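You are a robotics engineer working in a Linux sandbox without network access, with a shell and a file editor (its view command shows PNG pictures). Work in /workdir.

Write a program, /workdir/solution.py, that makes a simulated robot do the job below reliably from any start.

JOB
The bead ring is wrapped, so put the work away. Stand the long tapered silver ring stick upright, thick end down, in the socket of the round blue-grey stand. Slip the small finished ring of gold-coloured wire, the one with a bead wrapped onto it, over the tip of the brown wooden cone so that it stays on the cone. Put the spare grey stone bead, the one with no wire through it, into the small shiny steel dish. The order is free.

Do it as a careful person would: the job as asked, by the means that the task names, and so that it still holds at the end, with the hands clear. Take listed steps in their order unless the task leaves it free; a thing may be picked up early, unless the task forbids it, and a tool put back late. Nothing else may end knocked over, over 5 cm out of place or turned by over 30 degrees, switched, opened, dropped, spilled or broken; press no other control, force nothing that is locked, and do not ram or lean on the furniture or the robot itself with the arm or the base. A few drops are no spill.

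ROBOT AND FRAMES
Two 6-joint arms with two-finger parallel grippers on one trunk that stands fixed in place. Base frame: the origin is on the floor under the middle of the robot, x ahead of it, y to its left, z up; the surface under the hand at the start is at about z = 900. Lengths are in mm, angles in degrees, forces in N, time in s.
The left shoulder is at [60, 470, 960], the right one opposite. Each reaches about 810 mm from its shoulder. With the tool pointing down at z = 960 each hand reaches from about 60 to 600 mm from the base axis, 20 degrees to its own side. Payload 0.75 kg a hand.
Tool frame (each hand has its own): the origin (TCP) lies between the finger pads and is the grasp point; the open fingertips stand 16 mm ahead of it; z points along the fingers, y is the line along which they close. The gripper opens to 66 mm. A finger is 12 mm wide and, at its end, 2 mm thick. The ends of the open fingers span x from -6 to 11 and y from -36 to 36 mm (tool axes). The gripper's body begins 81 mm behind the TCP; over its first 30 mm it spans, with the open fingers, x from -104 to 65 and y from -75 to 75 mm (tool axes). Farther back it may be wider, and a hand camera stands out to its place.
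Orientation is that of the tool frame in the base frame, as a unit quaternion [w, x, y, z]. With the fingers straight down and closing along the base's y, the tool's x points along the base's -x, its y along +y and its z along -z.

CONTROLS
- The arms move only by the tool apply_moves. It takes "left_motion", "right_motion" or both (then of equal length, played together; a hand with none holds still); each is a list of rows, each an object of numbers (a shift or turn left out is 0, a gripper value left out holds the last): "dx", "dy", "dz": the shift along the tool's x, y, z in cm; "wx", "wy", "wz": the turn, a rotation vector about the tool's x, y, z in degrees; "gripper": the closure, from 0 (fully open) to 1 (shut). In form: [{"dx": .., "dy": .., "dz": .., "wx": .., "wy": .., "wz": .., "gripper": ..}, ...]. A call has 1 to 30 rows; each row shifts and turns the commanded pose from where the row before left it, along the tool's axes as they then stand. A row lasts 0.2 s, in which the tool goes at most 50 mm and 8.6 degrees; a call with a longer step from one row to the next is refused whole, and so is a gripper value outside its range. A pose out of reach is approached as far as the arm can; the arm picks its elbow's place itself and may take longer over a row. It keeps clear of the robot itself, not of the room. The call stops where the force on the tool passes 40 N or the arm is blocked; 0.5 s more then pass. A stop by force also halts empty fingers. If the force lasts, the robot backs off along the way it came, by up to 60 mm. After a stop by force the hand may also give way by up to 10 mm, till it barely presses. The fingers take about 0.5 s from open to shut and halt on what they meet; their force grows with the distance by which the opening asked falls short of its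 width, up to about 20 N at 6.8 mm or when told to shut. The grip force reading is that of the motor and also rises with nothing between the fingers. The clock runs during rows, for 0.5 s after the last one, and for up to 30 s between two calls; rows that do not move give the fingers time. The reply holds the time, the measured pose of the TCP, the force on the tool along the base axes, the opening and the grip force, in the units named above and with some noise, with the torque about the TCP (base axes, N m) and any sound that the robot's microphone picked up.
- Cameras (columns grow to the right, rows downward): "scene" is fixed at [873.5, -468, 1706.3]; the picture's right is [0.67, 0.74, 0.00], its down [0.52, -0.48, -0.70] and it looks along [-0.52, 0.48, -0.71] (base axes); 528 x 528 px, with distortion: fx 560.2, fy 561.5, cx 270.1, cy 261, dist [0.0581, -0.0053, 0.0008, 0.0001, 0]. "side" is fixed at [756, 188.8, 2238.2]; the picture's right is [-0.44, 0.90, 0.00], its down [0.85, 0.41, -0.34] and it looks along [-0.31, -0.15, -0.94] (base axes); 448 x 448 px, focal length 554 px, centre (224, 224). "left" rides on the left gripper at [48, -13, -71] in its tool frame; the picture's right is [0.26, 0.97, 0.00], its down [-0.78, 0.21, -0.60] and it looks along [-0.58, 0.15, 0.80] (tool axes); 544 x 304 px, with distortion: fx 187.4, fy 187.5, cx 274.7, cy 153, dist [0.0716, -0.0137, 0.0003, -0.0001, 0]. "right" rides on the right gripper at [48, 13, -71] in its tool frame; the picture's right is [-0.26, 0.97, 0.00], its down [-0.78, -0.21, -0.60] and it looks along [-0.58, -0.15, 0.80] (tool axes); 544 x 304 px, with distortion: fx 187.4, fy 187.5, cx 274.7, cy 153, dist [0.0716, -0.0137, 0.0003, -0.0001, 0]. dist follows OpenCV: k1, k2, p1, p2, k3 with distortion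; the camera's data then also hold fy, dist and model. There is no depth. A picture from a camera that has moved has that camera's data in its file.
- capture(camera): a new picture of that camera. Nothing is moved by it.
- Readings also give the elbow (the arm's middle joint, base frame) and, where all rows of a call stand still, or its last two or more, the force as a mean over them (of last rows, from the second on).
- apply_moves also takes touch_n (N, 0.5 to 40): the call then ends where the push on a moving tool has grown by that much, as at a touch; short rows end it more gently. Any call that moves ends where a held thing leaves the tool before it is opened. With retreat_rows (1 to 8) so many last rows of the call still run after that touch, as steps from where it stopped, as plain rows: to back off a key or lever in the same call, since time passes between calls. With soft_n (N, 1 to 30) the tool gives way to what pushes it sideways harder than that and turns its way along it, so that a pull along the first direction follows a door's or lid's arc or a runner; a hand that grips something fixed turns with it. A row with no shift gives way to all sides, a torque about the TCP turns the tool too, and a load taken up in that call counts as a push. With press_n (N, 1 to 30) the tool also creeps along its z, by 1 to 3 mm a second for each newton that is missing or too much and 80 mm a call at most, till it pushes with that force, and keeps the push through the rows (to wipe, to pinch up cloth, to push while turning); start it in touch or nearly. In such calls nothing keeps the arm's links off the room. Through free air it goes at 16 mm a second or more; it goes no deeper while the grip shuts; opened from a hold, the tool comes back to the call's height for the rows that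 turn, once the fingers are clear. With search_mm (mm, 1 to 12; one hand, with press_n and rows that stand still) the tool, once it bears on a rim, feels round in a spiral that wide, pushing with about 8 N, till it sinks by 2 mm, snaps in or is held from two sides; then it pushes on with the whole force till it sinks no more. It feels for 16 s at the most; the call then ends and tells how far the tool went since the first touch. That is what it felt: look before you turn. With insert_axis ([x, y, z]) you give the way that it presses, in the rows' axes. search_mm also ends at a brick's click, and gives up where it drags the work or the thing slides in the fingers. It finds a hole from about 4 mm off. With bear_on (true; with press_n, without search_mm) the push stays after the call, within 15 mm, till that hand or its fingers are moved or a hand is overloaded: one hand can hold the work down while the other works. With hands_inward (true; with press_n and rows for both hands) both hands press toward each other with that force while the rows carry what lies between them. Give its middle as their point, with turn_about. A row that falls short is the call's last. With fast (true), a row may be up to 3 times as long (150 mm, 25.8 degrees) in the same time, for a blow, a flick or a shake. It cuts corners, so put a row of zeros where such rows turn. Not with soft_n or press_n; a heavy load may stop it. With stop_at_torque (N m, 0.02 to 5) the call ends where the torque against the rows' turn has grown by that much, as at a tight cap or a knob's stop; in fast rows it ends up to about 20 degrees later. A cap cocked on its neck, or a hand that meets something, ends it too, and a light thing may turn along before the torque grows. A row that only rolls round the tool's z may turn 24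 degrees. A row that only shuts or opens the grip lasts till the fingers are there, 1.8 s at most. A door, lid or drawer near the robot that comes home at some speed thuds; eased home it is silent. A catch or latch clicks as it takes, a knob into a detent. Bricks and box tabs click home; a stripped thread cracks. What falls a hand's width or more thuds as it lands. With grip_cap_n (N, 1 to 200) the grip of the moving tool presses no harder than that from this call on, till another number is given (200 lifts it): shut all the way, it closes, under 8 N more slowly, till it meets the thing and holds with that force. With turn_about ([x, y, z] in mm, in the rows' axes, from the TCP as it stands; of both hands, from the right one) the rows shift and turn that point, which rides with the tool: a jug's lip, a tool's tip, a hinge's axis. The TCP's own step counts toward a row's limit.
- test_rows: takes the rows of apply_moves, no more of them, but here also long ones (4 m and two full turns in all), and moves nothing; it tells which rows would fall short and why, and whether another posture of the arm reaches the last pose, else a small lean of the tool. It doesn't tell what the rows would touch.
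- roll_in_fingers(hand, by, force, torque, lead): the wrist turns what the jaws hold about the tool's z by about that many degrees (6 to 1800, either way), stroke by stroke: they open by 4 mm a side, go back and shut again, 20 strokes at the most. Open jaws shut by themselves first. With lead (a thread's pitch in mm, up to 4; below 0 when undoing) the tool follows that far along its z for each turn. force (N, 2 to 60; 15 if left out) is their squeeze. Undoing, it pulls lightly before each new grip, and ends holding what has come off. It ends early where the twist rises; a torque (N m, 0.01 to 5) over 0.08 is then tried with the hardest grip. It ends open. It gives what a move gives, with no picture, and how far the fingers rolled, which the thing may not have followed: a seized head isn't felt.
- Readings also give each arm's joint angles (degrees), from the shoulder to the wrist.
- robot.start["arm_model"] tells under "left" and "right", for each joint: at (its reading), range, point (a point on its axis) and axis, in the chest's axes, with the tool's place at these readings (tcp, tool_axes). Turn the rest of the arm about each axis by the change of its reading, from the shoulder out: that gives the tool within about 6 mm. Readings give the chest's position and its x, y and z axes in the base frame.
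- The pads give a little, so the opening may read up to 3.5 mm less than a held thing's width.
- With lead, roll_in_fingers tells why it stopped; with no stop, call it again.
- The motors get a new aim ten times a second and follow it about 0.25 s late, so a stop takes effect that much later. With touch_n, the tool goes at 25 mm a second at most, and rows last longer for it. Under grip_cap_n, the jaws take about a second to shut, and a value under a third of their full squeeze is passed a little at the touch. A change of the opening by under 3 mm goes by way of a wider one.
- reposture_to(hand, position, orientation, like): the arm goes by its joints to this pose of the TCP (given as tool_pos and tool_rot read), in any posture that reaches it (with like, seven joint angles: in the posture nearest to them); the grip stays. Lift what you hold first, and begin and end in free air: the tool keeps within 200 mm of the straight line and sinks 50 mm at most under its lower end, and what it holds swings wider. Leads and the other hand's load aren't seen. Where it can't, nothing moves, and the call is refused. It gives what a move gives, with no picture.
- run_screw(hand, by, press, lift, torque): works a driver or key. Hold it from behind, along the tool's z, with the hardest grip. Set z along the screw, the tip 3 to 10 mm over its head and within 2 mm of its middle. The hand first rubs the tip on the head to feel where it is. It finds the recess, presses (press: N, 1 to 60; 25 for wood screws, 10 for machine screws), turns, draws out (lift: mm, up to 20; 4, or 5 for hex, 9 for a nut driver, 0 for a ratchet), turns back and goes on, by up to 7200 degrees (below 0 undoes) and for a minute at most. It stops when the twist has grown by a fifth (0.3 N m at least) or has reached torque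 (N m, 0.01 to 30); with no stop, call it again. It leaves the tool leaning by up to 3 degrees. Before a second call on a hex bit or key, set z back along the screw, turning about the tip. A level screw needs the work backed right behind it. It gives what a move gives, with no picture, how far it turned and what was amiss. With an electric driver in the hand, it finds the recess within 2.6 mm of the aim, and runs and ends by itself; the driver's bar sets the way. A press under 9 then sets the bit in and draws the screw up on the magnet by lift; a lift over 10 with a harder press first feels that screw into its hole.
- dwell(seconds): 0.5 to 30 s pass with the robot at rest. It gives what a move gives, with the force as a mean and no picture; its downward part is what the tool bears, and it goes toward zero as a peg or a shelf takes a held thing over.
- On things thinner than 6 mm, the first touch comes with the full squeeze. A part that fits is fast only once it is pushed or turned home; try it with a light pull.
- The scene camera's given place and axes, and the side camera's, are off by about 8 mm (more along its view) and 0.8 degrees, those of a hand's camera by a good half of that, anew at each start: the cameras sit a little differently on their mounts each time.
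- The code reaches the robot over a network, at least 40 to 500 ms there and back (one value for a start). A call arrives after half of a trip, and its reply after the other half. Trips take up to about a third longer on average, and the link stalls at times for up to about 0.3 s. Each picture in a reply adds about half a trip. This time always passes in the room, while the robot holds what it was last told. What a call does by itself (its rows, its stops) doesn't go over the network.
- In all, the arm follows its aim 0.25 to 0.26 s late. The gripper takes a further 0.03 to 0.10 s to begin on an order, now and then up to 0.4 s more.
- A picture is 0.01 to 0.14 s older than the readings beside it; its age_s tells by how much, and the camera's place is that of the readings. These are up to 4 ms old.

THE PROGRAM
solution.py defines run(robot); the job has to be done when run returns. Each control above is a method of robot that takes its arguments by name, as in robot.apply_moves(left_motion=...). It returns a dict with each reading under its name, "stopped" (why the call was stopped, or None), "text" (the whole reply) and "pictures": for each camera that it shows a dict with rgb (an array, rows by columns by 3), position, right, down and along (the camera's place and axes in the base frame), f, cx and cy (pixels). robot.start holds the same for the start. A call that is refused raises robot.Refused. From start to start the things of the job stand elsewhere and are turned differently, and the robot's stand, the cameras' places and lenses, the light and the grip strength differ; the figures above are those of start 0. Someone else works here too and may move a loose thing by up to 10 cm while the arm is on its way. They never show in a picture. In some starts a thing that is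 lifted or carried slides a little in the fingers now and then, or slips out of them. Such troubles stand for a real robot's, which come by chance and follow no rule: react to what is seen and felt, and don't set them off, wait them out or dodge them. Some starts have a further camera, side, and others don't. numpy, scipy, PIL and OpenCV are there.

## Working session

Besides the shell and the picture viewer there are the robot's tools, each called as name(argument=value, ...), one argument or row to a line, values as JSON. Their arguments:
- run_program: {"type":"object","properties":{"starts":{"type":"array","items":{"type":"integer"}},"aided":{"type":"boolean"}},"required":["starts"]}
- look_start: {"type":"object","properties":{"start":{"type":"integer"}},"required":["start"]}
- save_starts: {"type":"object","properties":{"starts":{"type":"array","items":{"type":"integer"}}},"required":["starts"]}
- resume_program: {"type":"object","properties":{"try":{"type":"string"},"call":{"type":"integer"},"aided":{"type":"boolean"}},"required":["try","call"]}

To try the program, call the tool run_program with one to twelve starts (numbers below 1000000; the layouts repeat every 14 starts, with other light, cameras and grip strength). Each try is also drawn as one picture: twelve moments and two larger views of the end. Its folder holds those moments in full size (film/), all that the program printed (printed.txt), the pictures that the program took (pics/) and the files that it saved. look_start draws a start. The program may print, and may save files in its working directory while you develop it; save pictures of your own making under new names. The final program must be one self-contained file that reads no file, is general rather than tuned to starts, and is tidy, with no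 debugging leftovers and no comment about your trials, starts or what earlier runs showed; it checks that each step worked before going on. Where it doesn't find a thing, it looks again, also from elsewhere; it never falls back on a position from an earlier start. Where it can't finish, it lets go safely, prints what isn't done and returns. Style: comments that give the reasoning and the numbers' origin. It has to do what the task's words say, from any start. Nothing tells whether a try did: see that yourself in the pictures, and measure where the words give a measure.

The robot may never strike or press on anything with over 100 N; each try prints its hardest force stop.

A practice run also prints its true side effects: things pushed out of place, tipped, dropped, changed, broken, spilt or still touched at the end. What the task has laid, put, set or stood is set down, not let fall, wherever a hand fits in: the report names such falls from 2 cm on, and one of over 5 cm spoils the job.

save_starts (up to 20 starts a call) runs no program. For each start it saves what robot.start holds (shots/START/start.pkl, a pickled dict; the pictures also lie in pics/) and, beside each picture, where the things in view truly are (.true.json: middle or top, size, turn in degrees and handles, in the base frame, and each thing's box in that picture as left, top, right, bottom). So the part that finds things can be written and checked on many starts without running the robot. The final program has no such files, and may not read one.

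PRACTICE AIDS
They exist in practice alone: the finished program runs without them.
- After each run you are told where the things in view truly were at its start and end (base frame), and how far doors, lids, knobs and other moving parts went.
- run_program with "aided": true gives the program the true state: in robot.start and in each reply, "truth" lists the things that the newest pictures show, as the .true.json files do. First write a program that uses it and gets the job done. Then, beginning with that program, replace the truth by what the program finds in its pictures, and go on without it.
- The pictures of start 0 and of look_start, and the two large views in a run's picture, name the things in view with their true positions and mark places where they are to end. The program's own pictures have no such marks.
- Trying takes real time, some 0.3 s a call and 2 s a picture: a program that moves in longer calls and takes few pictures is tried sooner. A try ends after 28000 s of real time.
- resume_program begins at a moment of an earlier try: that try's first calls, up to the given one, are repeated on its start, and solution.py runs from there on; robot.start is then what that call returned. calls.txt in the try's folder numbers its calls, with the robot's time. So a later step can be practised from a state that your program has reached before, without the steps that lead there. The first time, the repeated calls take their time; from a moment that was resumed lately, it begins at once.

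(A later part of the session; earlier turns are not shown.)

run_program(
  starts=[1,2,4],
  aided=true,
)

```text
start 1: the program ran to its end; ended at 174 s after 85 calls; force stops 4, the hardest at 46 N; side effects: stick stand was pushed out of place; picture: runs/004_start1/film.png
truly, at the start (base frame, mm): stone bead middle [285.0, -406.0, 903.0], turned -43.0 degrees; weighing dish middle [469.0, -376.0, 915.0], turned -32.0 degrees; wrapped bead ring middle [369.0, 69.0, 904.0], turned -59.0 degrees; ring cone middle [436.0, 23.0, 939.0], turned -106.0 degrees; ring stick middle [645.0, -211.0, 910.0], turned -90.0 degrees; ring stick stand socket top [360.0, -70.0, 912.0], turned -90.0 degrees; ring stick stand middle [360.0, -70.0, 930.0], turned -90.0 degrees; rawhide mallet middle [563.0, 541.0, 919.0], turned 86.0 degrees; steel bench block middle [630.0, 350.0, 909.0], turned -82.0 degrees
truly, at the end (base frame, mm): stone bead middle [285.0, -406.0, 903.0], turned -43.0 degrees; weighing dish middle [469.0, -376.0, 915.0], turned -32.0 degrees; wrapped bead ring middle [369.0, 69.0, 904.0], turned -59.0 degrees; ring cone middle [438.0, 27.0, 939.0], turned -106.0 degrees; ring stick middle [645.0, -211.0, 910.0], turned -90.0 degrees; ring stick stand socket top [401.0, -36.0, 912.0], turned -80.0 degrees; ring stick stand middle [401.0, -36.0, 930.0], turned -80.0 degrees; bench brush middle [641.0, -762.0, 907.0], turned 5.0 degrees; measuring drawer middle [456.0, -745.0, 767.0], slid to 0.0 (shut 0.0, open 340.0); polishing cloth middle [644.0, -906.0, 909.0]
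truly, parts that move: measuring drawer slides from 0 (shut) to 340 (open) mm: 0 at the start, 0 to 0 on the way, 0 at the end
  33.9] dq=[0.9 1.4 0.  0.3 3.4 4.5] res=[ -4.36 -45.5   62.88 -11.75 -44.29 -23.33] f=[ 0.7  1.9 -0.7] gap=61.8 gf=0.2 
fine       r t=136.0 to=[ 340.  -70. 1100.] err=[ -34.1 -145.6   33.1] dq=[ 0.3  3.5 -6.9  1.2  3.2  6.3] res=[ -7.86 -49.73  64.21  -2.19 -40.14 -30.34] f=[-4.6 -4.1 -7.9] gap=61.8 gf=0.1 
small      r t=139.5 to=[ 344.2  -72.2 1099.2] err=[ -32.2 -144.6   35. ] dq=[  0.4  12.  -19.    1.6  11.1   4.5] res=[ -8.5  -49.31  63.61  -1.53 -40.14 -30.68] f=[ -5.2  -3.3 -10.1] gap=61.8 gf=0.0 
small      r t=142.8 to=[ 348.3  -70.9 1100.6] err=[ -34.6 -142.9   35.1] dq=[  0.5  13.  -21.1   1.6  12.2   4.6] res=[ -8.15 -50.55  66.47  -1.37 -41.56 -30.58] f=[-3.2 -1.9 -8.1] gap=61.8 gf=0.0 
small      r t=146.1 to=[ 347.3  -74.2 1100.9] err=[ -34.8 -145.3   35.9] dq=[  0.5  11.9 -19.    1.5  11.1   4.6] res=[ -8.41 -50.02  64.52  -1.58 -40.46 -30.71] f=[-4.7 -2.3 -6. ] gap=61.8 gf=0.1 
small      r t=149.4 to=[ 347.5  -76.7 1099.5] err=[ -31.8 -143.1   36.1] dq=[  0.5  11.6 -18.1   1.6  10.7   4.6] res=[ -8.9  -48.37  61.89  -1.05 -39.21 -31.35] f=[ -6.1  -2.9 -10.3] gap=61.8 gf=0.1 
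small      r t=152.7 to=[ 347.4  -78.6 1099.3] err=[ -30.5 -141.3   34.9] dq=[  0.6  11.1 -17.3   1.5  10.3   4.6] res=[ -8.91 -47.76  61.05  -1.09 -39.33 -31.34] f=[-3.8 -2.9 -8.1] gap=61.8 gf=0.0 
small      r t=156.2 to=[ 347.6  -78.5 1098.3] err=[ -31.5 -143.2   37.6] dq=[  0.6  11.1 -17.2   1.5  10.3   4.6] res=[ -8.99 -47.92  60.56  -1.14 -38.64 -31.44] f=[-4.5 -1.9 -6. ] gap=61.8 gf=0.0 
small      r t=159.5 to=[ 348.7  -76.7 1099. ] err=[ -34.8 -142.3   37.6] dq=[  0.6  11.6 -18.3   1.6  10.8   4.7] res=[ -8.28 -48.79  62.19  -1.43 -39.28 -30.59] f=[ -6.   -4.6 -10.1] gap=61.8 gf=0.1 
small      r t=162.8 to=[ 347.1  -75.3 1098. ] err=[ -32.5 -140.6   35.6] dq=[  0.5  11.5 -18.    1.6  10.6   4.6] res=[ -8.22 -48.19  61.88  -1.53 -39.4  -30.86] f=[-4.4 -2.2 -9.5] gap=61.8 gf=0.1 
small      r t=166.1 to=[ 348.9  -77.4 1099.8] err=[ -32.5 -143.2   36.6] dq=[  0.5  11.5 -18.1   1.5  10.7   4.6] res=[ -8.86 -48.63  62.21  -1.12 -39.46 -31.3 ] f=[ -6.   -3.8 -10.4] gap=61.8 gf=0.0 
small      r t=169.4 to=[ 348.8  -79.9 1099.2] err=[ -29.7 -141.    34.9] dq=[  0.5  11.1 -17.2   1.5  10.2   4.6] res=[ -9.22 -47.27  60.39  -0.75 -38.82 -31.68] f=[-4.1 -2.  -7.8] gap=61.8 gf=0.0 
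fine       r t=173.5 to=[ 300. -470. 1150.] err=[ 122.6 -134.7  -50.3] dq=[-5.4  1.1 -1.3 -1.4  2.8 -3.3] res=[-33.41  19.72  -6.19  25.89 -19.51 -55.24] f=[1.  0.8 0.6] gap=61.8 gf=0.0

start 2: the program ran to its end; ended at 150 s after 89 calls; force stops 2, the hardest at 40 N; side effects: none; picture: runs/004_start2/film.png
truly, at the start (base frame, mm): stone bead middle [466.0, -262.0, 903.0], turned 144.0 degrees; weighing dish middle [417.0, -363.0, 915.0], turned 9.0 degrees; wrapped bead ring middle [304.0, 69.0, 904.0], turned 20.0 degrees; ring cone middle [471.0, 121.0, 939.0], turned 177.0 degrees; ring stick middle [645.0, -161.0, 910.0], turned -90.0 degrees; ring stick stand socket top [360.0, -20.0, 912.0], turned -90.0 degrees; ring stick stand middle [360.0, -20.0, 930.0], turned -90.0 degrees
truly, at the end (base frame, mm): stone bead middle [466.0, -262.0, 903.0], turned 144.0 degrees; weighing dish middle [417.0, -363.0, 915.0], turned 9.0 degrees; ring cone middle [471.0, 121.0, 939.0], turned 177.0 degrees; ring stick middle [645.0, -161.0, 910.0], turned -90.0 degrees; ring stick stand socket top [390.0, 1.0, 912.0], turned -88.0 degrees; ring stick stand middle [390.0, 1.0, 930.0], turned -88.0 degrees
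truly, parts that move: rings drawer slides from 0 (shut) to 340 (open) mm: 0 at the start, 0 to 0 on the way, 0 at the end
dq=[-0.1  1.6 -0.   2.1 -0.1 -3.5] res=[ 20.1  -66.07  96.03 -32.71  28.43  83.71] f=[ 5.6 13.7  8.4] gap=61.7 gf=0.1 
IK miss 9.610433189967235
IK miss 27.030822574331186
small      r t=142.7 to=[ 348.3  -20.9 1100.6] err=[-127.1 -189.4   62.1] dq=[-0.7  1.6  0.   1.8 -0.3 -5.4] res=[ 21.07 -45.09  53.8  -33.11   6.75  85.34] f=[ 4.8 12.5  8.5] gap=61.7 gf=0.0 
IK miss 8.319346780662622
IK miss 24.569043893423196
small      r t=143.6 to=[ 347.3  -24.2 1100.9] err=[-128.2 -186.2   59.9] dq=[-0.7  1.5  0.   2.2 -0.3 -4.2] res=[ 21.91 -66.21  97.33 -33.73  28.57  87.35] f=[ 3.9 13.6  8.9] gap=61.7 gf=0.1 
IK miss 5.964131057473608
IK miss 22.37016622097842
small      r t=144.4 to=[ 347.5  -26.7 1099.5] err=[-129.5 -183.    61.7] dq=[-0.7  1.5  0.   1.8 -0.4 -5.1] res=[ 22.5  -46.26  57.03 -34.04   8.22  88.9 ] f=[ 4.5 10.4  8.5] gap=61.7 gf=0.0 
IK miss 4.395393614439334
IK miss 20.812649845116216
small      r t=145.3 to=[ 347.4  -28.6 1099.3] err=[-132.  -180.9   58.7] dq=[-0.7  1.5  0.   2.2 -0.4 -4.4] res=[ 23.24 -65.71  97.25 -34.28  28.15  90.6 ] f=[ 2.5 13.5  8.9] gap=61.7 gf=0.1 
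IK miss 12.563609072588164
IK miss 26.759962909301752
small      r t=146.2 to=[ 347.6  -28.5 1098.3] err=[-133.  -180.7   59.5] dq=[-0.8  1.5  0.   1.9 -0.4 -5. ] res=[ 23.45 -53.    71.39 -34.3   15.03  92.04] f=[ 3.2 10.4  6.8] gap=61.7 gf=0.1 
IK miss 5.704884761523707
IK miss 22.63230697561026
small      r t=147.0 to=[ 348.7  -26.7 1099. ] err=[-136.9 -181.5   57.7] dq=[-0.8  1.5  0.   1.8 -0.5 -5.4] res=[ 24.23 -46.41  58.37 -34.65   8.15  93.76] f=[3.7 6.7 5.8] gap=61.7 gf=0.0 
IK miss 5.30360535943695
IK miss 22.431573148723867
small      r t=147.9 to=[ 347.1  -25.3 1098. ] err=[-136.6 -182.4   57.9] dq=[-0.8  1.5 -0.   2.2 -0.5 -4.7] res=[ 24.41 -65.57  97.11 -34.88  27.52  95.05] f=[2.4 9.1 8.6] gap=61.7 gf=0.1 
IK miss 6.42898499717959
IK miss 22.581016708317833
small      r t=148.7 to=[ 348.9  -27.4 1099.8] err=[-140.4 -179.8   54.8] dq=[-0.7  1.4 -0.   1.6 -0.5 -5.2] res=[ 25.21 -46.12  58.53 -35.06   8.05  96.78] f=[2.9 8.4 7.6] gap=61.7 gf=0.1 
IK miss 5.1054845978307
IK miss 24.281197412061374
small      r t=149.6 to=[ 348.8  -29.9 1099.2] err=[-141.7 -176.6   54.9] dq=[-0.8  1.4 -0.   1.7 -0.6 -5.1] res=[ 25.92 -51.05  68.93 -35.53  13.21  98.2 ] f=[2.6 5.3 6.8] gap=61.7 gf=0.0 
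fine       r t=150.5 to=[ 300. -470. 1150.] err=[-94.2 263.8   2.9] dq=[-3.7  2.5 -2.  -0.7 -2.  -9.1] res=[ 82.86  10.22  -3.04 -35.42   2.3  156.35] f=[1.7 5.5 7.3] gap=61.7 gf=0.0

start 4: the program ran to its end; ended at 176 s after 78 calls; force stops 1, the hardest at 40 N; side effects: none; picture: runs/004_start4/film.png
truly, at the start (base frame, mm): stone bead middle [428.0, -210.0, 903.0], turned 122.0 degrees; weighing dish middle [300.0, -263.0, 915.0], turned -173.0 degrees; wrapped bead ring middle [369.0, 254.0, 904.0], turned -116.0 degrees; ring cone middle [438.0, 187.0, 939.0], turned 106.0 degrees; ring stick middle [645.0, -111.0, 910.0], turned -90.0 degrees; ring stick stand socket top [360.0, 30.0, 912.0], turned -90.0 degrees; ring stick stand middle [360.0, 30.0, 930.0], turned -90.0 degrees
truly, at the end (base frame, mm): stone bead middle [428.0, -210.0, 903.0], turned 122.0 degrees; weighing dish middle [300.0, -263.0, 915.0], turned -173.0 degrees; wrapped bead ring middle [369.0, 254.0, 904.0], turned -116.0 degrees; ring cone middle [438.0, 187.0, 939.0], turned 106.0 degrees; ring stick middle [645.0, -111.0, 910.0], turned -90.0 degrees; ring stick stand socket top [360.0, 30.0, 912.0], turned -90.0 degrees; ring stick stand middle [360.0, 30.0, 930.0], turned -90.0 degrees; steel bench block middle [630.0, 450.0, 909.0], turned -82.0 degrees; brass wire spool middle [802.0, 320.0, 911.0], turned -90.0 degrees; wire nippers handle middle [855.0, 226.0, 907.0], turned to 20.0 degrees (shut 20.0, open 0.0); wire nippers middle [875.0, 195.0, 907.0], turned -142.0 degrees; green ring box lid middle [720.0, 590.0, 932.0], turned to -0.0 degrees (shut 0.0, open 95.0); ring box middle [720.0, 590.0, 912.0], turned -90.0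 degrees
truly, parts that move: rings drawer slides from 0 (shut) to 340 (open) mm: 0 at the start, 0 to 0 on the way, 0 at the end; wire nippers handle turns from 20 (shut) to 0 (open) degrees: 20 at the start, 20 to 20 on the way, 20 at the end; green ring box lid turns from 0 (shut) to 95 (open) degrees: -0 at the start, -0 to -0 on the way, -0 at the end
] dq=[-0.7 -0.9  0.   1.5  3.3 -3.9] res=[  3.14   4.27   0.55  -7.97 -13.89  16.32] f=[ -4.2  -6.  -13.4] gap=65.9 gf=0.1 
IK miss 16.172334650615763
IK miss 31.150678217489205
IK miss 46.64378297038125
IK miss 62.54044541250512
small      r t=160.7 to=[ 348.7   23.3 1099. ] err=[ -5.9   2.7 -66.2] dq=[-0.7 -0.9  0.   1.6  3.4 -4. ] res=[  3.12   3.93   0.6   -7.63 -13.3   15.49] f=[ -4.5  -6.9 -13.4] gap=65.9 gf=0.0 
IK miss 16.829513771886692
IK miss 31.737898412001424
IK miss 47.08430698333793
IK miss 62.7761373016749
small      r t=163.5 to=[ 347.1   24.7 1098. ] err=[ -6.6   1.  -65.6] dq=[-0.6 -0.9 -0.   1.5  3.3 -3.8] res=[  2.97   3.97   0.34  -7.26 -12.62  14.81] f=[ -3.6  -6.7 -12.8] gap=65.9 gf=0.1 
IK miss 17.14807852534634
IK miss 32.0339252514588
IK miss 47.37901362279584
IK miss 63.09460745218505
small      r t=166.3 to=[ 348.9   22.6 1099.8] err=[ -3.3   5.3 -68.4] dq=[-0.7 -0.9 -0.   1.5  3.2 -3.7] res=[  3.16   4.61  -0.2   -8.07 -13.79  16.24] f=[ -4.   -6.3 -12.7] gap=65.9 gf=0.0 
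IK miss 16.30091443152368
IK miss 30.644816511801125
IK miss 45.51008953540377
IK miss 60.77990345005741
small      r t=169.1 to=[ 348.8   20.1 1099.2] err=[ -2.8   6.6 -66.5] dq=[-0.7 -1.   0.   1.6  3.5 -4. ] res=[  3.19   4.6   -0.38  -8.09 -13.6   16.45] f=[ -4.9  -5.5 -12.8] gap=65.9 gf=0.1 
time: 175.4
left_tool_pos: [588.0, 244.2, 1043.1]
left_tool_rot: [0.144, 0.546, 0.779, -0.272]
left_force: [-21.7, 0.9, -8.0]
left_wrist_torque: [-0.99, -2.21, 1.71]
left_finger_gap: 65.9
left_grip_force: 0.1
left_joint angles: [11.4, 51.9, 0.0, 17.3, -142.9, -104.2, 132.9]
left_elbow: [327.2, 415.5, 1098.0]
right_tool_pos: [369.8, 18.6, 1016.7]
right_tool_rot: [0.133, 0.262, 0.955, 0.04]
right_force: [-0.7, 1.6, 1.5]
right_wrist_torque: [0.0, 0.09, 0.01]
right_finger_gap: 65.9
right_grip_force: 0.0
right_joint angles: [62.4, 59.3, 0.0, 1.5, -14.9, 110.7, 86.6]
right_elbow: [194.8, -214.7, 1061.3]
right joints allow a turn about the tool's z of: [80.0, -260.0]
chest position: [0.2, 0.1, 960.0]
chest axes: [[1.0, 0.0, 0.0], [0.0, 1.0, 0.0], [0.0, 0.0, 1.0]]
stops so far: 2, the hardest at 40 N
stopped in row 24 (right hand): the arm was blocked; the commanded pose is now the measured one
fine       r t=175.4 to=[ 300. -470. 1150.] err=[  69.8  488.6 -133.3] dq=[-6.3 -1.3  1.3  1.8  0.6 -5.5] res=[ 62.38  -1.5   71.93 -14.86 -79.04  86.72] f=[-0.7  1.6  1.5] gap=65.9 gf=0.0 stopped in row 24 (right hand): the arm was blocked; the commanded pose is now the measured one
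```

```bash
cd /workdir; for s in 1 2 4; do grep -v '^left_\|^right_\|^chest\|IK miss' runs/004_start$s/printed.txt | cut -c1-230 | head -32; echo; done
```

```text
fine       l t=1.7 to=[ 300.  470. 1150.] err=[-0.3 -0.4  0. ] dq=[ 0.1 -0.8  2.2  0.  -1.8  0.1] res=[ 0.1  -0.27  0.23 -0.   -0.3   0.1 ] f=[-2.9 -0.2 -5.3] gap=66.1 gf=0.0 
fine       r t=4.2 to=[ 300. -470. 1150.] err=[0.4 0.  0. ] dq=[-5.5 -1.6  1.5  0.   0.  -5.5] res=[-0.19 -0.14  0.12  0.24 -0.32 -0.01] f=[3.8 0.6 1.4] gap=66.0 gf=0.2 
fine       l t=9.6 to=[ 340.  -70. 1050.] err=[-31.6  58.9 -42.7] dq=[ 1.1  1.4  0.   0.  -1.4  1.1] res=[ 0.31  2.31 -2.4  -0.59  1.29  0.04] f=[-1.9  2.5 -2.8] gap=66.1 gf=0.1 
fine       l t=12.0 to=[ 340.  -70. 1000.] err=[-18.6  41.1 -31.1] dq=[-0.1  0.9  0.   0.2 -1.3 -0. ] res=[-0.06  4.3  -5.93 -0.56  3.18 -0.01] f=[ 0.3  2.2 -1.4] gap=66.1 gf=0.0 
fine       l t=16.4 to=[ 350.3  -52.5 1000. ] err=[-15.4  32.1 -31.4] dq=[-0.2 -0.1 -0.   0.1  0.  -5.7] res=[ 0.04  0.24  3.07 -0.79 -1.34 -0.11] f=[ 3.  -4.8 -1.8] gap=66.1 gf=0.0 
fine       l t=18.8 to=[ 350.3  -52.5 1000. ] err=[-15.3  30.8 -28.7] dq=[-0.  -0.8  0.   0.4 -0.1  0. ] res=[ 0.08  1.77 -0.6  -0.72  0.19 -0.06] f=[ 2.4 -4.6 -1. ] gap=66.1 gf=0.0 
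fine       l t=22.6 to=[ 367.1  -51.3 1000. ] err=[-19.8  36.9 -19.8] dq=[-0.2 -0.1  0.   0.1 -0.  -5.7] res=[-0.01  0.92 -1.18 -0.47  0.74 -0.02] f=[-3.5  3.6  2.7] gap=66.1 gf=0.1 
fine       l t=28.1 to=[ 340.4  -66.2 1000. ] err=[-23.1  44.8 -41.7] dq=[ 0.2 -0.   0.   0.  -0.   6. ] res=[ 0.18  2.05  0.28 -0.59 -0.49 -0.22] f=[ 12.7 -25.3   5. ] gap=66.1 gf=0.2 
fine       l t=31.9 to=[ 330.9  -17.6 1000. ] err=[  0.2   0.3 -14.3] dq=[-0.7 -1.8  2.9  2.  -4.1 -6.6] res=[ 0.23  1.39  0.06 -0.94  0.22  0.46] f=[ 3.4 -7.6  0.4] gap=66.1 gf=0.0 
fine       l t=34.9 to=[ 306.6   26.2 1000. ] err=[ 1.7  2.3 -9.8] dq=[-0.  -1.8  5.3  0.6 -8.7 -0.5] res=[-0.32  0.79  0.35 -2.67  0.06  2.08] f=[ 0.4  0.  -0.8] gap=66.1 gf=0.0 
fine       l t=37.5 to=[301.7  34.9 960. ] err=[ 0.9  0.2 -6.9] dq=[  0.1   3.5   2.2   0.1 -11.    0.1] res=[-0.07  0.69 -0.12  0.11  0.49 -0.64] f=[-3.2  3.6 -1.3] gap=66.1 gf=0.1 
fine       l t=40.8 to=[ 361.6   30.  1000. ] err=[ 2.7  1.9 -8.5] dq=[-0.9  2.6 -7.2 -7.7 -8.2  5.6] res=[-0.21  0.74  0.15 -0.51  0.21 -0.1 ] f=[-5.   3.5 -2.7] gap=66.1 gf=0.0 
fine       l t=43.1 to=[ 274.2  -18.6 1000. ] err=[ 46.7  28.6 -16.6] dq=[ 2.9  2.2 -3.3 -2.9 -6.5  7.9] res=[-17.63  -5.2   10.05  48.6   22.75 -74.44] f=[  9.3 -15.1   0.3] gap=66.1 gf=0.0 
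fine       l t=46.2 to=[ 360.  -70. 1020.] err=[ 10.2  35.5 -25.9] dq=[ 0.1  0.9  0.  -0.1 -4.7  0.1] res=[ -5.24   4.99 -14.87   8.19  19.11 -33.54] f=[-8.  12.  -3.1] gap=66.1 gf=0.1 
fine       l t=47.9 to=[ 340.  -70. 1100.] err=[ 34.1  17.6 -96.8] dq=[ 0.2 -0.3  0.   0.1 -1.1  5.9] res=[  -7.75   16.68  -19.59   12.77    9.52 -103.66] f=[-5.6  8.9 -0.5] gap=66.1 gf=0.1 
small      l t=50.7 to=[ 340.7  -68.4 1100.7] err=[  21.1    3.6 -131.6] dq=[ 0.1 -0.2  0.   0.2 -1.5  6. ] res=[  -6.51    7.57    5.19   14.27   24.94 -116.41] f=[ 11.1 -15.6  -0.8] gap=66.1 gf=0.1 
small      l t=54.6 to=[ 338.1  -66.5 1101.6] err=[  10.8  -13.8 -131.4] dq=[ 0.  -0.4  0.   0.2 -1.5  6. ] res=[  -5.34    7.61    5.92   15.81   27.5  -129.95] f=[-5.1  7.4  0. ] gap=66.1 gf=0.0 
small      l t=59.0 to=[ 337.   -65.4 1102.3] err=[ -19.6  -23.3 -155.2] dq=[-0.1 -0.3 -0.   0.3 -1.4  5.7] res=[  -4.24   12.5     1.5    21.64   23.41 -169.92] f=[-4.9  6.8 -0.1] gap=66.1 gf=0.0 
small      l t=66.3 to=[ 337.6  -65.3 1103.4] err=[  53.    27.3 -124.7] dq=[-0.2 -0.3  0.   0.3 -1.4  5.7] res=[ -9.05  -0.71  19.85  10.36  32.38 -99.32] f=[ 16.1 -20.6  13.7] gap=65.4 gf=0.1 
small      l t=67.9 to=[ 336.1  -65.7 1102.4] err=[  42.5    0.3 -133.6] dq=[ 0.3 -0.4  0.   0.3 -1.5  6.1] res=[  -8.04   -2.81   27.64   14.3    37.87 -119.78] f=[-3.3  6.2  0.6] gap=66.0 gf=0.0 
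small      l t=71.8 to=[ 337.3  -65.6 1101.8] err=[  40.4   -2.8 -172. ] dq=[ 0.1 -0.4  0.   0.3 -1.5  5.7] res=[  -7.37   21.08  -13.7    13.2    18.81 -119.12] f=[ 12.6 -17.7  -0.9] gap=66.0 gf=0.0 
small      l t=75.0 to=[ 335.8  -66.1 1101.8] err=[  28.6  -12.9 -181.9] dq=[ 0.1 -0.6  0.   0.2 -1.6  6.1] res=[  -6.72   12.7     5.41   15.63   29.5  -133.65] f=[  8.9 -13.4  -1.3] gap=66.0 gf=0.0 
small      l t=78.9 to=[ 335.2  -63.5 1103.9] err=[  12.7  -22.9 -178.5] dq=[-0.  -0.5  0.   0.2 -1.6  5.9] res=[  -6.24   11.99    7.05   19.65   30.15 -163.21] f=[-5.5 14.  11.7] gap=66.0 gf=0.0 
time: 81.1
left joints allow a turn about the tool's z of: [220.0, -130.0]
stops so far: 1, the hardest at 46 N
stopped in row 7 (left hand): the force on the tool passed its limit at 46 N (the readings are from after the stop); the commanded pose is now the measured one
small      l t=81.1 to=[ 329.8  -67.3 1103.5] err=[  -2.3  -14.  -175.9] dq=[-0.1 -0.4  0.   0.4 -1.4  5.7] res=[  -6.53   23.49  -16.35   23.05   14.12 -199.46] f=[-0.2  0.3  0.1] gap=65.9 gf=0.0 stopped in row 7 (left hand): the
time: 84.1
left joints allow a turn about the tool's z of: [270.0, -80.0]
stops so far: 2, the hardest at 46 N
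stopped in row 9 (left hand): the force on the tool passed its limit at 40 N (the readings are from after the stop); the commanded pose is now the measured one

fine       l t=4.2 to=[ 300.  470. 1150.] err=[ 2.3  3.8 -1.5] dq=[-6.7  0.1 -0.6  0.   0.5 -6.7] res=[-1.65  0.5  -0.11  0.95 -0.13 -1.38] f=[ 6.2 -0.2  5.2] gap=66.3 gf=0.0 
fine       r t=7.8 to=[ 300. -470. 1150.] err=[-0.7 -1.6 -0.3] dq=[-6.9 -0.2 -0.5  0.   0.7 -6.8] res=[-1.06 -0.28  0.3   0.84 -0.23 -0.7 ] f=[ 0.3 -0.2  1. ] gap=66.1 gf=0.0 
fine       l t=12.6 to=[ 340.  -20. 1050.] err=[-17.1  29.1 -19.1] dq=[ 1.3  1.6  0.  -0.  -1.6  1.3] res=[ 0.11  0.7  -0.98 -0.17  0.64  0.06] f=[-7.6 13.5 -7.9] gap=66.3 gf=0.1 
fine       l t=14.5 to=[ 340.  -20. 1000.] err=[-4.1  5.8 -2.6] dq=[ -0.1   7.  -10.1   0.1   3.   -0. ] res=[ 0.13 -2.17  4.32 -0.17 -2.1   0.06] f=[-1.7  3.2  0.6] gap=66.3 gf=0.0 
fine       l t=18.0 to=[ 349.6   -2.9 1000. ] err=[ 1.6 -0.9 -6.2] dq=[-0.2 -0.2  0.3  0.  -0.1 -6. ] res=[-0.07  1.94 -2.56 -0.08  1.19 -0.14] f=[-4.2  5.8 -5.2] gap=66.3 gf=0.0 
fine       l t=19.6 to=[ 349.6   -2.9 1000. ] err=[ 1.8 -1.4 -9.6] dq=[ 0.1 -1.9  2.6  0.1 -1.2  0.1] res=[-0.01  2.06 -2.1  -0.23  0.82 -0.13] f=[  7.  -11.1   0.2] gap=66.3 gf=0.0 
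fine       l t=23.1 to=[ 366.4   -1.  1000. ] err=[-3.   3.6  2.7] dq=[-0.2 -5.1 10.2  0.1 -5.1 -5.7] res=[ 0.06 -0.35 -0.29 -0.04 -0.05  0.18] f=[-7.5  9.8 -1.4] gap=66.3 gf=0.0 
fine       l t=28.4 to=[ 340.2  -17.  1000. ] err=[ -5.9  10.7 -14.2] dq=[ 0.2 -0.1  0.2  0.  -0.1  6. ] res=[ 0.    0.71  0.42 -0.07 -0.19 -0.21] f=[  9.9 -16.9   4.5] gap=66.3 gf=0.1 
fine       l t=31.9 to=[ 328.7   31.2 1000. ] err=[ 1.5  0.6 -3.5] dq=[-0.8 -2.2  3.9  2.  -4.6 -6.8] res=[-0.11  0.43 -0.09 -0.25  0.14  0.2 ] f=[-0.3  1.9 -2.9] gap=66.3 gf=0.0 
fine       l t=34.5 to=[ 302.6   73.8 1000. ] err=[0.8 1.2 0.6] dq=[ 0.  -1.6  5.1  0.2 -8.6 -0.2] res=[-0.12 -0.16  0.14  2.   -0.1  -2.18] f=[ 1.  -1.7 -3.9] gap=66.3 gf=0.1 
fine       l t=37.0 to=[297.3  82.3 960. ] err=[0.7 1.5 1.1] dq=[  0.    4.4   2.3  -0.  -11.7   0.1] res=[-0.17 -0.38  0.14 -0.02  0.3  -0.04] f=[-1.7  2.2 -1.2] gap=66.3 gf=0.1 
fine       l t=40.1 to=[ 357.4   80.  1000. ] err=[1.5 1.5 0.2] dq=[-0.8  2.5 -6.7 -8.5 -7.5  6.1] res=[-0.35  0.02 -0.03  0.2  -0.26 -0.26] f=[ 0.4 -0.7 -3.1] gap=66.3 gf=0.1 
fine       l t=42.2 to=[ 272.1   27.8 1000. ] err=[44.3 28.  -1.5] dq=[ 3.1  2.3 -3.1 -2.5 -6.6  7.9] res=[-19.41  -6.61   8.86  52.42  23.83 -80.48] f=[  8.2 -10.3   0.9] gap=66.3 gf=0.0 
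fine       l t=45.4 to=[ 360.  -20. 1020.] err=[ 7.1 23.8 -6.4] dq=[ 0.1  1.2  0.  -0.1 -4.7  0. ] res=[ -3.52 -20.2   33.32   4.67  36.34 -33.24] f=[ 7.9 -9.5  5.9] gap=66.3 gf=0.1 
fine       l t=47.2 to=[ 340.  -20. 1100.] err=[ 37.3 -10.5 -52.3] dq=[ 0.3 -0.4  0.  -0.1 -0.7  6.2] res=[  -7.43    2.31    3.71   14.54   21.32 -112.43] f=[-6.3  7.  -1.8] gap=66.3 gf=0.0 
small      l t=50.7 to=[ 340.7  -18.4 1100.7] err=[ 34.8 -19.6 -81. ] dq=[ 0.  -0.1  0.   0.3 -1.3  5.9] res=[  -7.12    2.07   10.05   15.65   25.58 -119.28] f=[ 15.3 -18.7   4.8] gap=66.3 gf=0.0 
small      l t=54.6 to=[ 338.1  -16.5 1101.6] err=[ 30.6 -32.1 -95.7] dq=[ 0.  -0.2  0.   0.3 -1.4  5.9] res=[  -6.67    4.37    8.92   17.32   26.49 -131.68] f=[ 14.6 -18.8   3.2] gap=66.3 gf=0.1 
small      l t=58.7 to=[ 337.   -15.4 1102.3] err=[  19.8  -40.7 -111.2] dq=[-0.1 -0.2  0.   0.3 -1.4  5.8] res=[  -6.45   21.51  -21.79   21.06   10.65 -150.87] f=[ 6.7 -8.9 -2.5] gap=66.3 gf=0.1 
small      l t=69.6 to=[ 337.6  -15.3 1103.4] err=[  16.   -33.1 -104. ] dq=[-0.1 -0.2  0.   0.3 -1.4  5.7] res=[  -6.74    2.36   15.08   21.24   27.89 -153.43] f=[ 18.8 -23.2   6.4] gap=66.3 gf=0.0 
small      l t=75.2 to=[ 336.1  -15.7 1102.4] err=[ 40.5 -22.  -80.5] dq=[-0.1 -0.2 -0.   0.3 -1.4  5.7] res=[  -9.05    6.78    1.8    20.75   21.57 -142.71] f=[ 1.4 -1.8  2.4] gap=66.3 gf=0.0 
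small      l t=80.4 to=[ 337.3  -15.6 1101.8] err=[  74.7    7.6 -101.3] dq=[-0.  -0.1  0.   0.3 -1.4  5.8] res=[ -11.72    3.01   11.82   15.2    26.83 -114.29] f=[ 24.1 -25.6   7.8] gap=66.3 gf=0.0 
small      l t=83.2 to=[ 335.8  -16.1 1101.8] err=[  68.8  -12.3 -110.3] dq=[ 0.3 -0.3  0.   0.2 -1.5  6.1] res=[ -10.74   14.75   -9.02   17.33   18.29 -127.94] f=[ 13.2 -15.3   2.7] gap=66.3 gf=0.2 
small      l t=87.2 to=[ 335.2  -13.5 1103.9] err=[  75.   -11.3 -129.7] dq=[ 0.2 -0.3 -0.   0.3 -1.5  6. ] res=[ -10.76   -7.36   39.03   15.64   43.71 -124.55] f=[ 19.4 -20.7   3.9] gap=66.3 gf=0.1 
small      l t=90.8 to=[ 329.8  -17.3 1103.5] err=[  71.   -22.6 -126.3] dq=[ 0.2 -0.4  0.   0.3 -1.5  6.1] res=[ -10.47    4.43   15.27   17.64   33.18 -131.43] f=[-1.2 -0.5 -0.1] gap=66.2 gf=0.1 
small      l t=95.1 to=[ 328.9  -16.9 1103.9] err=[  85.5  -27.6 -120.8] dq=[ 0.1 -0.4  0.   0.4 -1.6  6.1] res=[ -10.9    -4.97   33.79   16.59   45.26 -129.24] f=[ 2.9 -4.2  8.9] gap=65.4 gf=0.0 
fine       l t=97.5 to=[ 300.  470. 1150.] err=[  94.9 -525.2 -187.2] dq=[-5.1 -0.1 -1.5 -0.8 -2.7  0.3] res=[ 50.94  81.5  -82.72  20.9   12.09 -91.27] f=[ 4.7 -1.2 10.1] gap=66.0 gf=0.0 
time: 101.4
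right hand out of reach, approached as far as the arm can: row 17 (row 17: the arm would meet the other arm; short by 9.0 mm and 0.0 degrees)
right joints allow a turn about the tool's z of: [120.0, -220.0]
stops so far: 1, the hardest at 40 N
stopped in row 17 (right hand): the force on the tool passed its limit at 40 N (the readings are from after the stop) (hand on the other arm); the commanded pose is now the measured one
fine       r t=101.4 to=[ 340.  -20. 1050.] err=[  1.4 -75.5  17.4] dq=[  1.5  12.3 -21.3  -0.    9.1   1.4] res=[ -4.73 -21.71  34.9   -0.73 -12.43  -5.34] f=[12.9 17.3 13. ] gap=65.5 gf=0.0 stopped in row 17 (right hand): the fo

fine       l t=4.1 to=[ 300.  470. 1150.] err=[ 1.3  2.7 -1.3] dq=[-6.6  0.3 -0.8  0.   0.4 -6.6] res=[-1.4   0.25  0.06  0.95 -0.17 -1.24] f=[4.  0.7 3.3] gap=65.9 gf=0.0 
fine       r t=7.9 to=[ 300. -470. 1150.] err=[ 0.  -1.2 -0.5] dq=[-6.6 -0.4 -0.3  0.   0.6 -6.6] res=[-0.96 -0.17  0.24  0.84 -0.29 -0.6 ] f=[ 4.1 -1.7  6. ] gap=65.9 gf=0.0 
fine       l t=12.6 to=[ 340.   30. 1050.] err=[ 0.2 -0.9 -0.1] dq=[  1.5   9.  -14.7  -0.    5.7   1.5] res=[ 0.   -0.2   0.39  0.09 -0.54 -0.2 ] f=[ 5.8 -9.1  6.2] gap=65.9 gf=0.0 
fine       l t=14.8 to=[ 340.   30. 1000.] err=[ 0.7 -1.2 -9.1] dq=[-0.  -1.2  7.  -0.  -5.6  0.1] res=[ 0.02  1.15 -0.28 -0.04  0.04 -0.1 ] f=[-3.2  5.9 -7.3] gap=65.9 gf=0.1 
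fine       l t=18.6 to=[ 348.7   46.5 1000. ] err=[ 1.2 -1.  -9.9] dq=[-0.2 -0.3  0.4  0.  -0.2 -5.8] res=[-0.03  1.16 -0.09 -0.03 -0.14  0.14] f=[ 3.  -3.8 -1.9] gap=65.9 gf=0.1 
fine       l t=20.6 to=[ 348.7   46.5 1000. ] err=[ 0.8  0.6 -8.6] dq=[ 0.  -1.2  0.1  0.   0.1 -0.1] res=[-0.08  1.15 -0.32 -0.07  0.5  -0.06] f=[-4.5  7.4 -5.8] gap=65.9 gf=0.0 
fine       l t=24.2 to=[ 365.4   49.3 1000. ] err=[ 1.3 -1.9 -0.1] dq=[-0.2  0.1 -0.4  0.1  0.1 -5.8] res=[ 0.    0.81 -1.4   0.    0.7   0.12] f=[  8.5 -12.6   6.6] gap=65.9 gf=0.0 
fine       l t=29.5 to=[ 340.1   32.  1000. ] err=[-0.1 -1.  -3.2] dq=[ 0.2 -0.   0.1 -0.  -0.   6.1] res=[ 0.06  0.75 -0.7   0.01  0.52 -0.07] f=[-10.6  15.4  -9.6] gap=65.9 gf=0.1 
fine       l t=33.5 to=[ 326.2   79.6 1000. ] err=[ 0.7  0.2 -4.3] dq=[-0.9 -2.3  3.9  2.1 -4.5 -7.1] res=[-0.03  0.47  0.09 -0.17 -0.09  0.04] f=[ 0.1 -1.2 -3.6] gap=65.9 gf=0.0 
fine       l t=36.5 to=[ 298.   120.9 1000. ] err=[ 0.5 -0.4 -0.1] dq=[ 0.  -1.7  4.9  0.  -8.3 -0. ] res=[ 0.08  0.13 -0.    3.43 -0.29 -3.14] f=[-2.   1.8 -5.2] gap=65.9 gf=0.1 
fine       l t=39.2 to=[292.4 129.1 960. ] err=[ 1.7 -1.5  2.1] dq=[ -0.    5.2   2.4  -0.1 -12.6   0. ] res=[ 0.06 -0.05 -0.47  0.35  0.32 -0.15] f=[ 0.3 -0.9 -0.6] gap=65.9 gf=0.1 
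fine       l t=42.6 to=[ 352.5  129.7 1000. ] err=[ 1.1 -1.1  1.1] dq=[-0.8  2.4 -6.3 -8.8 -6.9  6.2] res=[-0.14  0.21 -0.28  0.6  -0.2  -0.32] f=[ 1.  -0.4 -0.9] gap=65.9 gf=0.0 
fine       l t=45.1 to=[ 269.9   73.4 1000. ] err=[44.  28.2 -1.5] dq=[ 3.4  2.4 -3.  -2.1 -6.8  7.8] res=[-21.38  -6.85   8.56  53.09  26.06 -86.98] f=[13.2 -9.4  0.4] gap=65.9 gf=0.0 
fine       l t=48.5 to=[ 360.   30. 1020.] err=[ 4.3 21.  -4. ] dq=[-0.   1.3 -0.   0.1 -4.6  0.4] res=[ -3.56 -18.96  29.37   4.8   34.6  -35.07] f=[-15.3  21.3 -10.6] gap=65.9 gf=0.0 
fine       l t=53.2 to=[ 340.   30. 1100.] err=[ 18.1  22.4 -21.9] dq=[ 0.2 -0.3  0.  -0.  -0.8  6. ] res=[-10.24 -37.44  74.77  19.12  55.06 -68.01] f=[ 16.  -15.3   6.4] gap=65.9 gf=0.1 
small      l t=58.7 to=[ 340.7   31.6 1100.7] err=[ 18.8  16.6 -14.6] dq=[ 0.4  0.3 -0.  -0.6 -2.1  5.2] res=[-10.11 -27.33  53.75  19.66  44.36 -67.83] f=[ 12.5 -12.1   1.1] gap=65.9 gf=0.1 
small      l t=63.8 to=[ 338.1   33.5 1101.6] err=[ 22.4  21.4 -23.1] dq=[ 0.5  0.3  0.  -0.5 -2.1  5.4] res=[-10.89 -17.47  35.1   19.95  35.36 -68.03] f=[ 8.3 -7.3 -2.9] gap=65.9 gf=0.1 
small      l t=69.0 to=[ 337.    34.6 1102.3] err=[ 22.3  22.1 -22.1] dq=[ 0.5  0.3  0.  -0.6 -2.2  5.3] res=[-10.96 -18.06  36.04  19.91  35.45 -68.06] f=[ 9.5 -9.  -1. ] gap=65.9 gf=0.1 
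small      l t=74.2 to=[ 337.6   34.7 1103.4] err=[ 22.4  21.4 -23.4] dq=[ 0.5  0.3 -0.  -0.7 -2.1  5.1] res=[-10.88 -36.77  74.04  19.83  54.96 -68.05] f=[ 8.5 -7.3 -2.1] gap=65.9 gf=0.0 
small      l t=79.3 to=[ 336.1   34.3 1102.4] err=[ 23.8  24.3 -26.5] dq=[ 0.5  0.3  0.  -0.7 -2.2  5.1] res=[-11.28 -37.97  77.04  19.97  56.   -68.15] f=[ 2.5 -1.8 -6.2] gap=65.9 gf=0.1 
small      l t=84.7 to=[ 337.3   34.4 1101.8] err=[ 21.8  21.  -23.3] dq=[ 0.5  0.3  0.  -0.7 -2.1  5. ] res=[-10.81 -36.49  73.54  19.88  54.56 -68.02] f=[ 5.6 -5.9 -4.4] gap=65.9 gf=0.0 
small      l t=90.0 to=[ 335.8   33.9 1101.8] err=[ 22.   22.6 -22. ] dq=[ 0.5  0.3  0.  -0.7 -2.2  5.1] res=[-11.03 -37.08  74.35  20.07  54.95 -68.21] f=[ 16.6 -15.    7. ] gap=65.9 gf=0.1 
small      l t=95.1 to=[ 335.2   36.5 1103.9] err=[ 23.8  19.  -18.7] dq=[ 0.5  0.3  0.  -0.7 -2.2  5.1] res=[-10.89 -32.02  63.89  19.8   49.59 -68.2 ] f=[ 7.1 -7.2 -2.3] gap=65.9 gf=0.1 
small      l t=100.3 to=[ 329.8   32.7 1103.5] err=[ 23.9  26.9 -21.6] dq=[ 0.6  0.3  0.  -0.5 -2.1  5.4] res=[-11.48 -19.05  37.32  19.92  36.41 -68.84] f=[ 13.8 -14.3   4.4] gap=65.9 gf=0.0 
small      l t=105.4 to=[ 328.9   33.1 1103.9] err=[ 24.6  25.7 -19.6] dq=[  0.5   9.8 -19.2  -0.5 -11.8   5.3] res=[-11.4  -36.53  72.41  19.67  53.88 -68.85] f=[ 12.  -12.6   1.3] gap=65.9 gf=0.1 
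fine       l t=110.1 to=[ 300.  470. 1150.] err=[ 280.5 -224.5 -114.9] dq=[-5.4 -0.2 -0.8 -1.8 -1.9 -2. ] res=[ 11.46  70.46 -71.33  37.09   2.6  -48.4 ] f=[-23.9   4.9  -7.2] gap=65.9 gf=0.0 
fine       r t=115.3 to=[ 340.   30. 1050.] err=[-15.8 -30.4 -12.8] dq=[ 1.2  1.5  0.  -0.  -1.5  1.2] res=[-0.05  0.56 -2.09 -0.18  0.92 -0.35] f=[-11.7 -21.   -7.7] gap=65.9 gf=0.0 
fine       r t=117.5 to=[ 340.   30. 1000.] err=[-10.1 -18.7 -14.6] dq=[ 0.   2.3  0.   0.1 -2.   0.2] res=[  0.01 -18.71  38.94  -0.13 -19.74  -0.03] f=[-11.2 -20.2 -10.4] gap=65.9 gf=0.0 
fine       r t=121.6 to=[ 349.7   12.9 1000. ] err=[-1.8 -5.1 -1.4] dq=[-0.2  0.4 -0.9  0.   0.5 -6.1] res=[-0.14 -0.04 -0.14  0.09 -0.13  0.01] f=[-2.4 -5.  -0.3] gap=65.9 gf=0.0 
fine       r t=123.7 to=[ 349.7   12.9 1000. ] err=[-3.6 -5.4 -8.6] dq=[ 0.1  0.1  0.1 -0.1  0.1 -0. ] res=[ 0.15  0.1   1.05 -0.34 -0.31  0.09] f=[-1.1 -2.9 -2.4] gap=65.9 gf=0.1 
time: 126.7
right joints allow a turn about the tool's z of: [130.0, -210.0]
```

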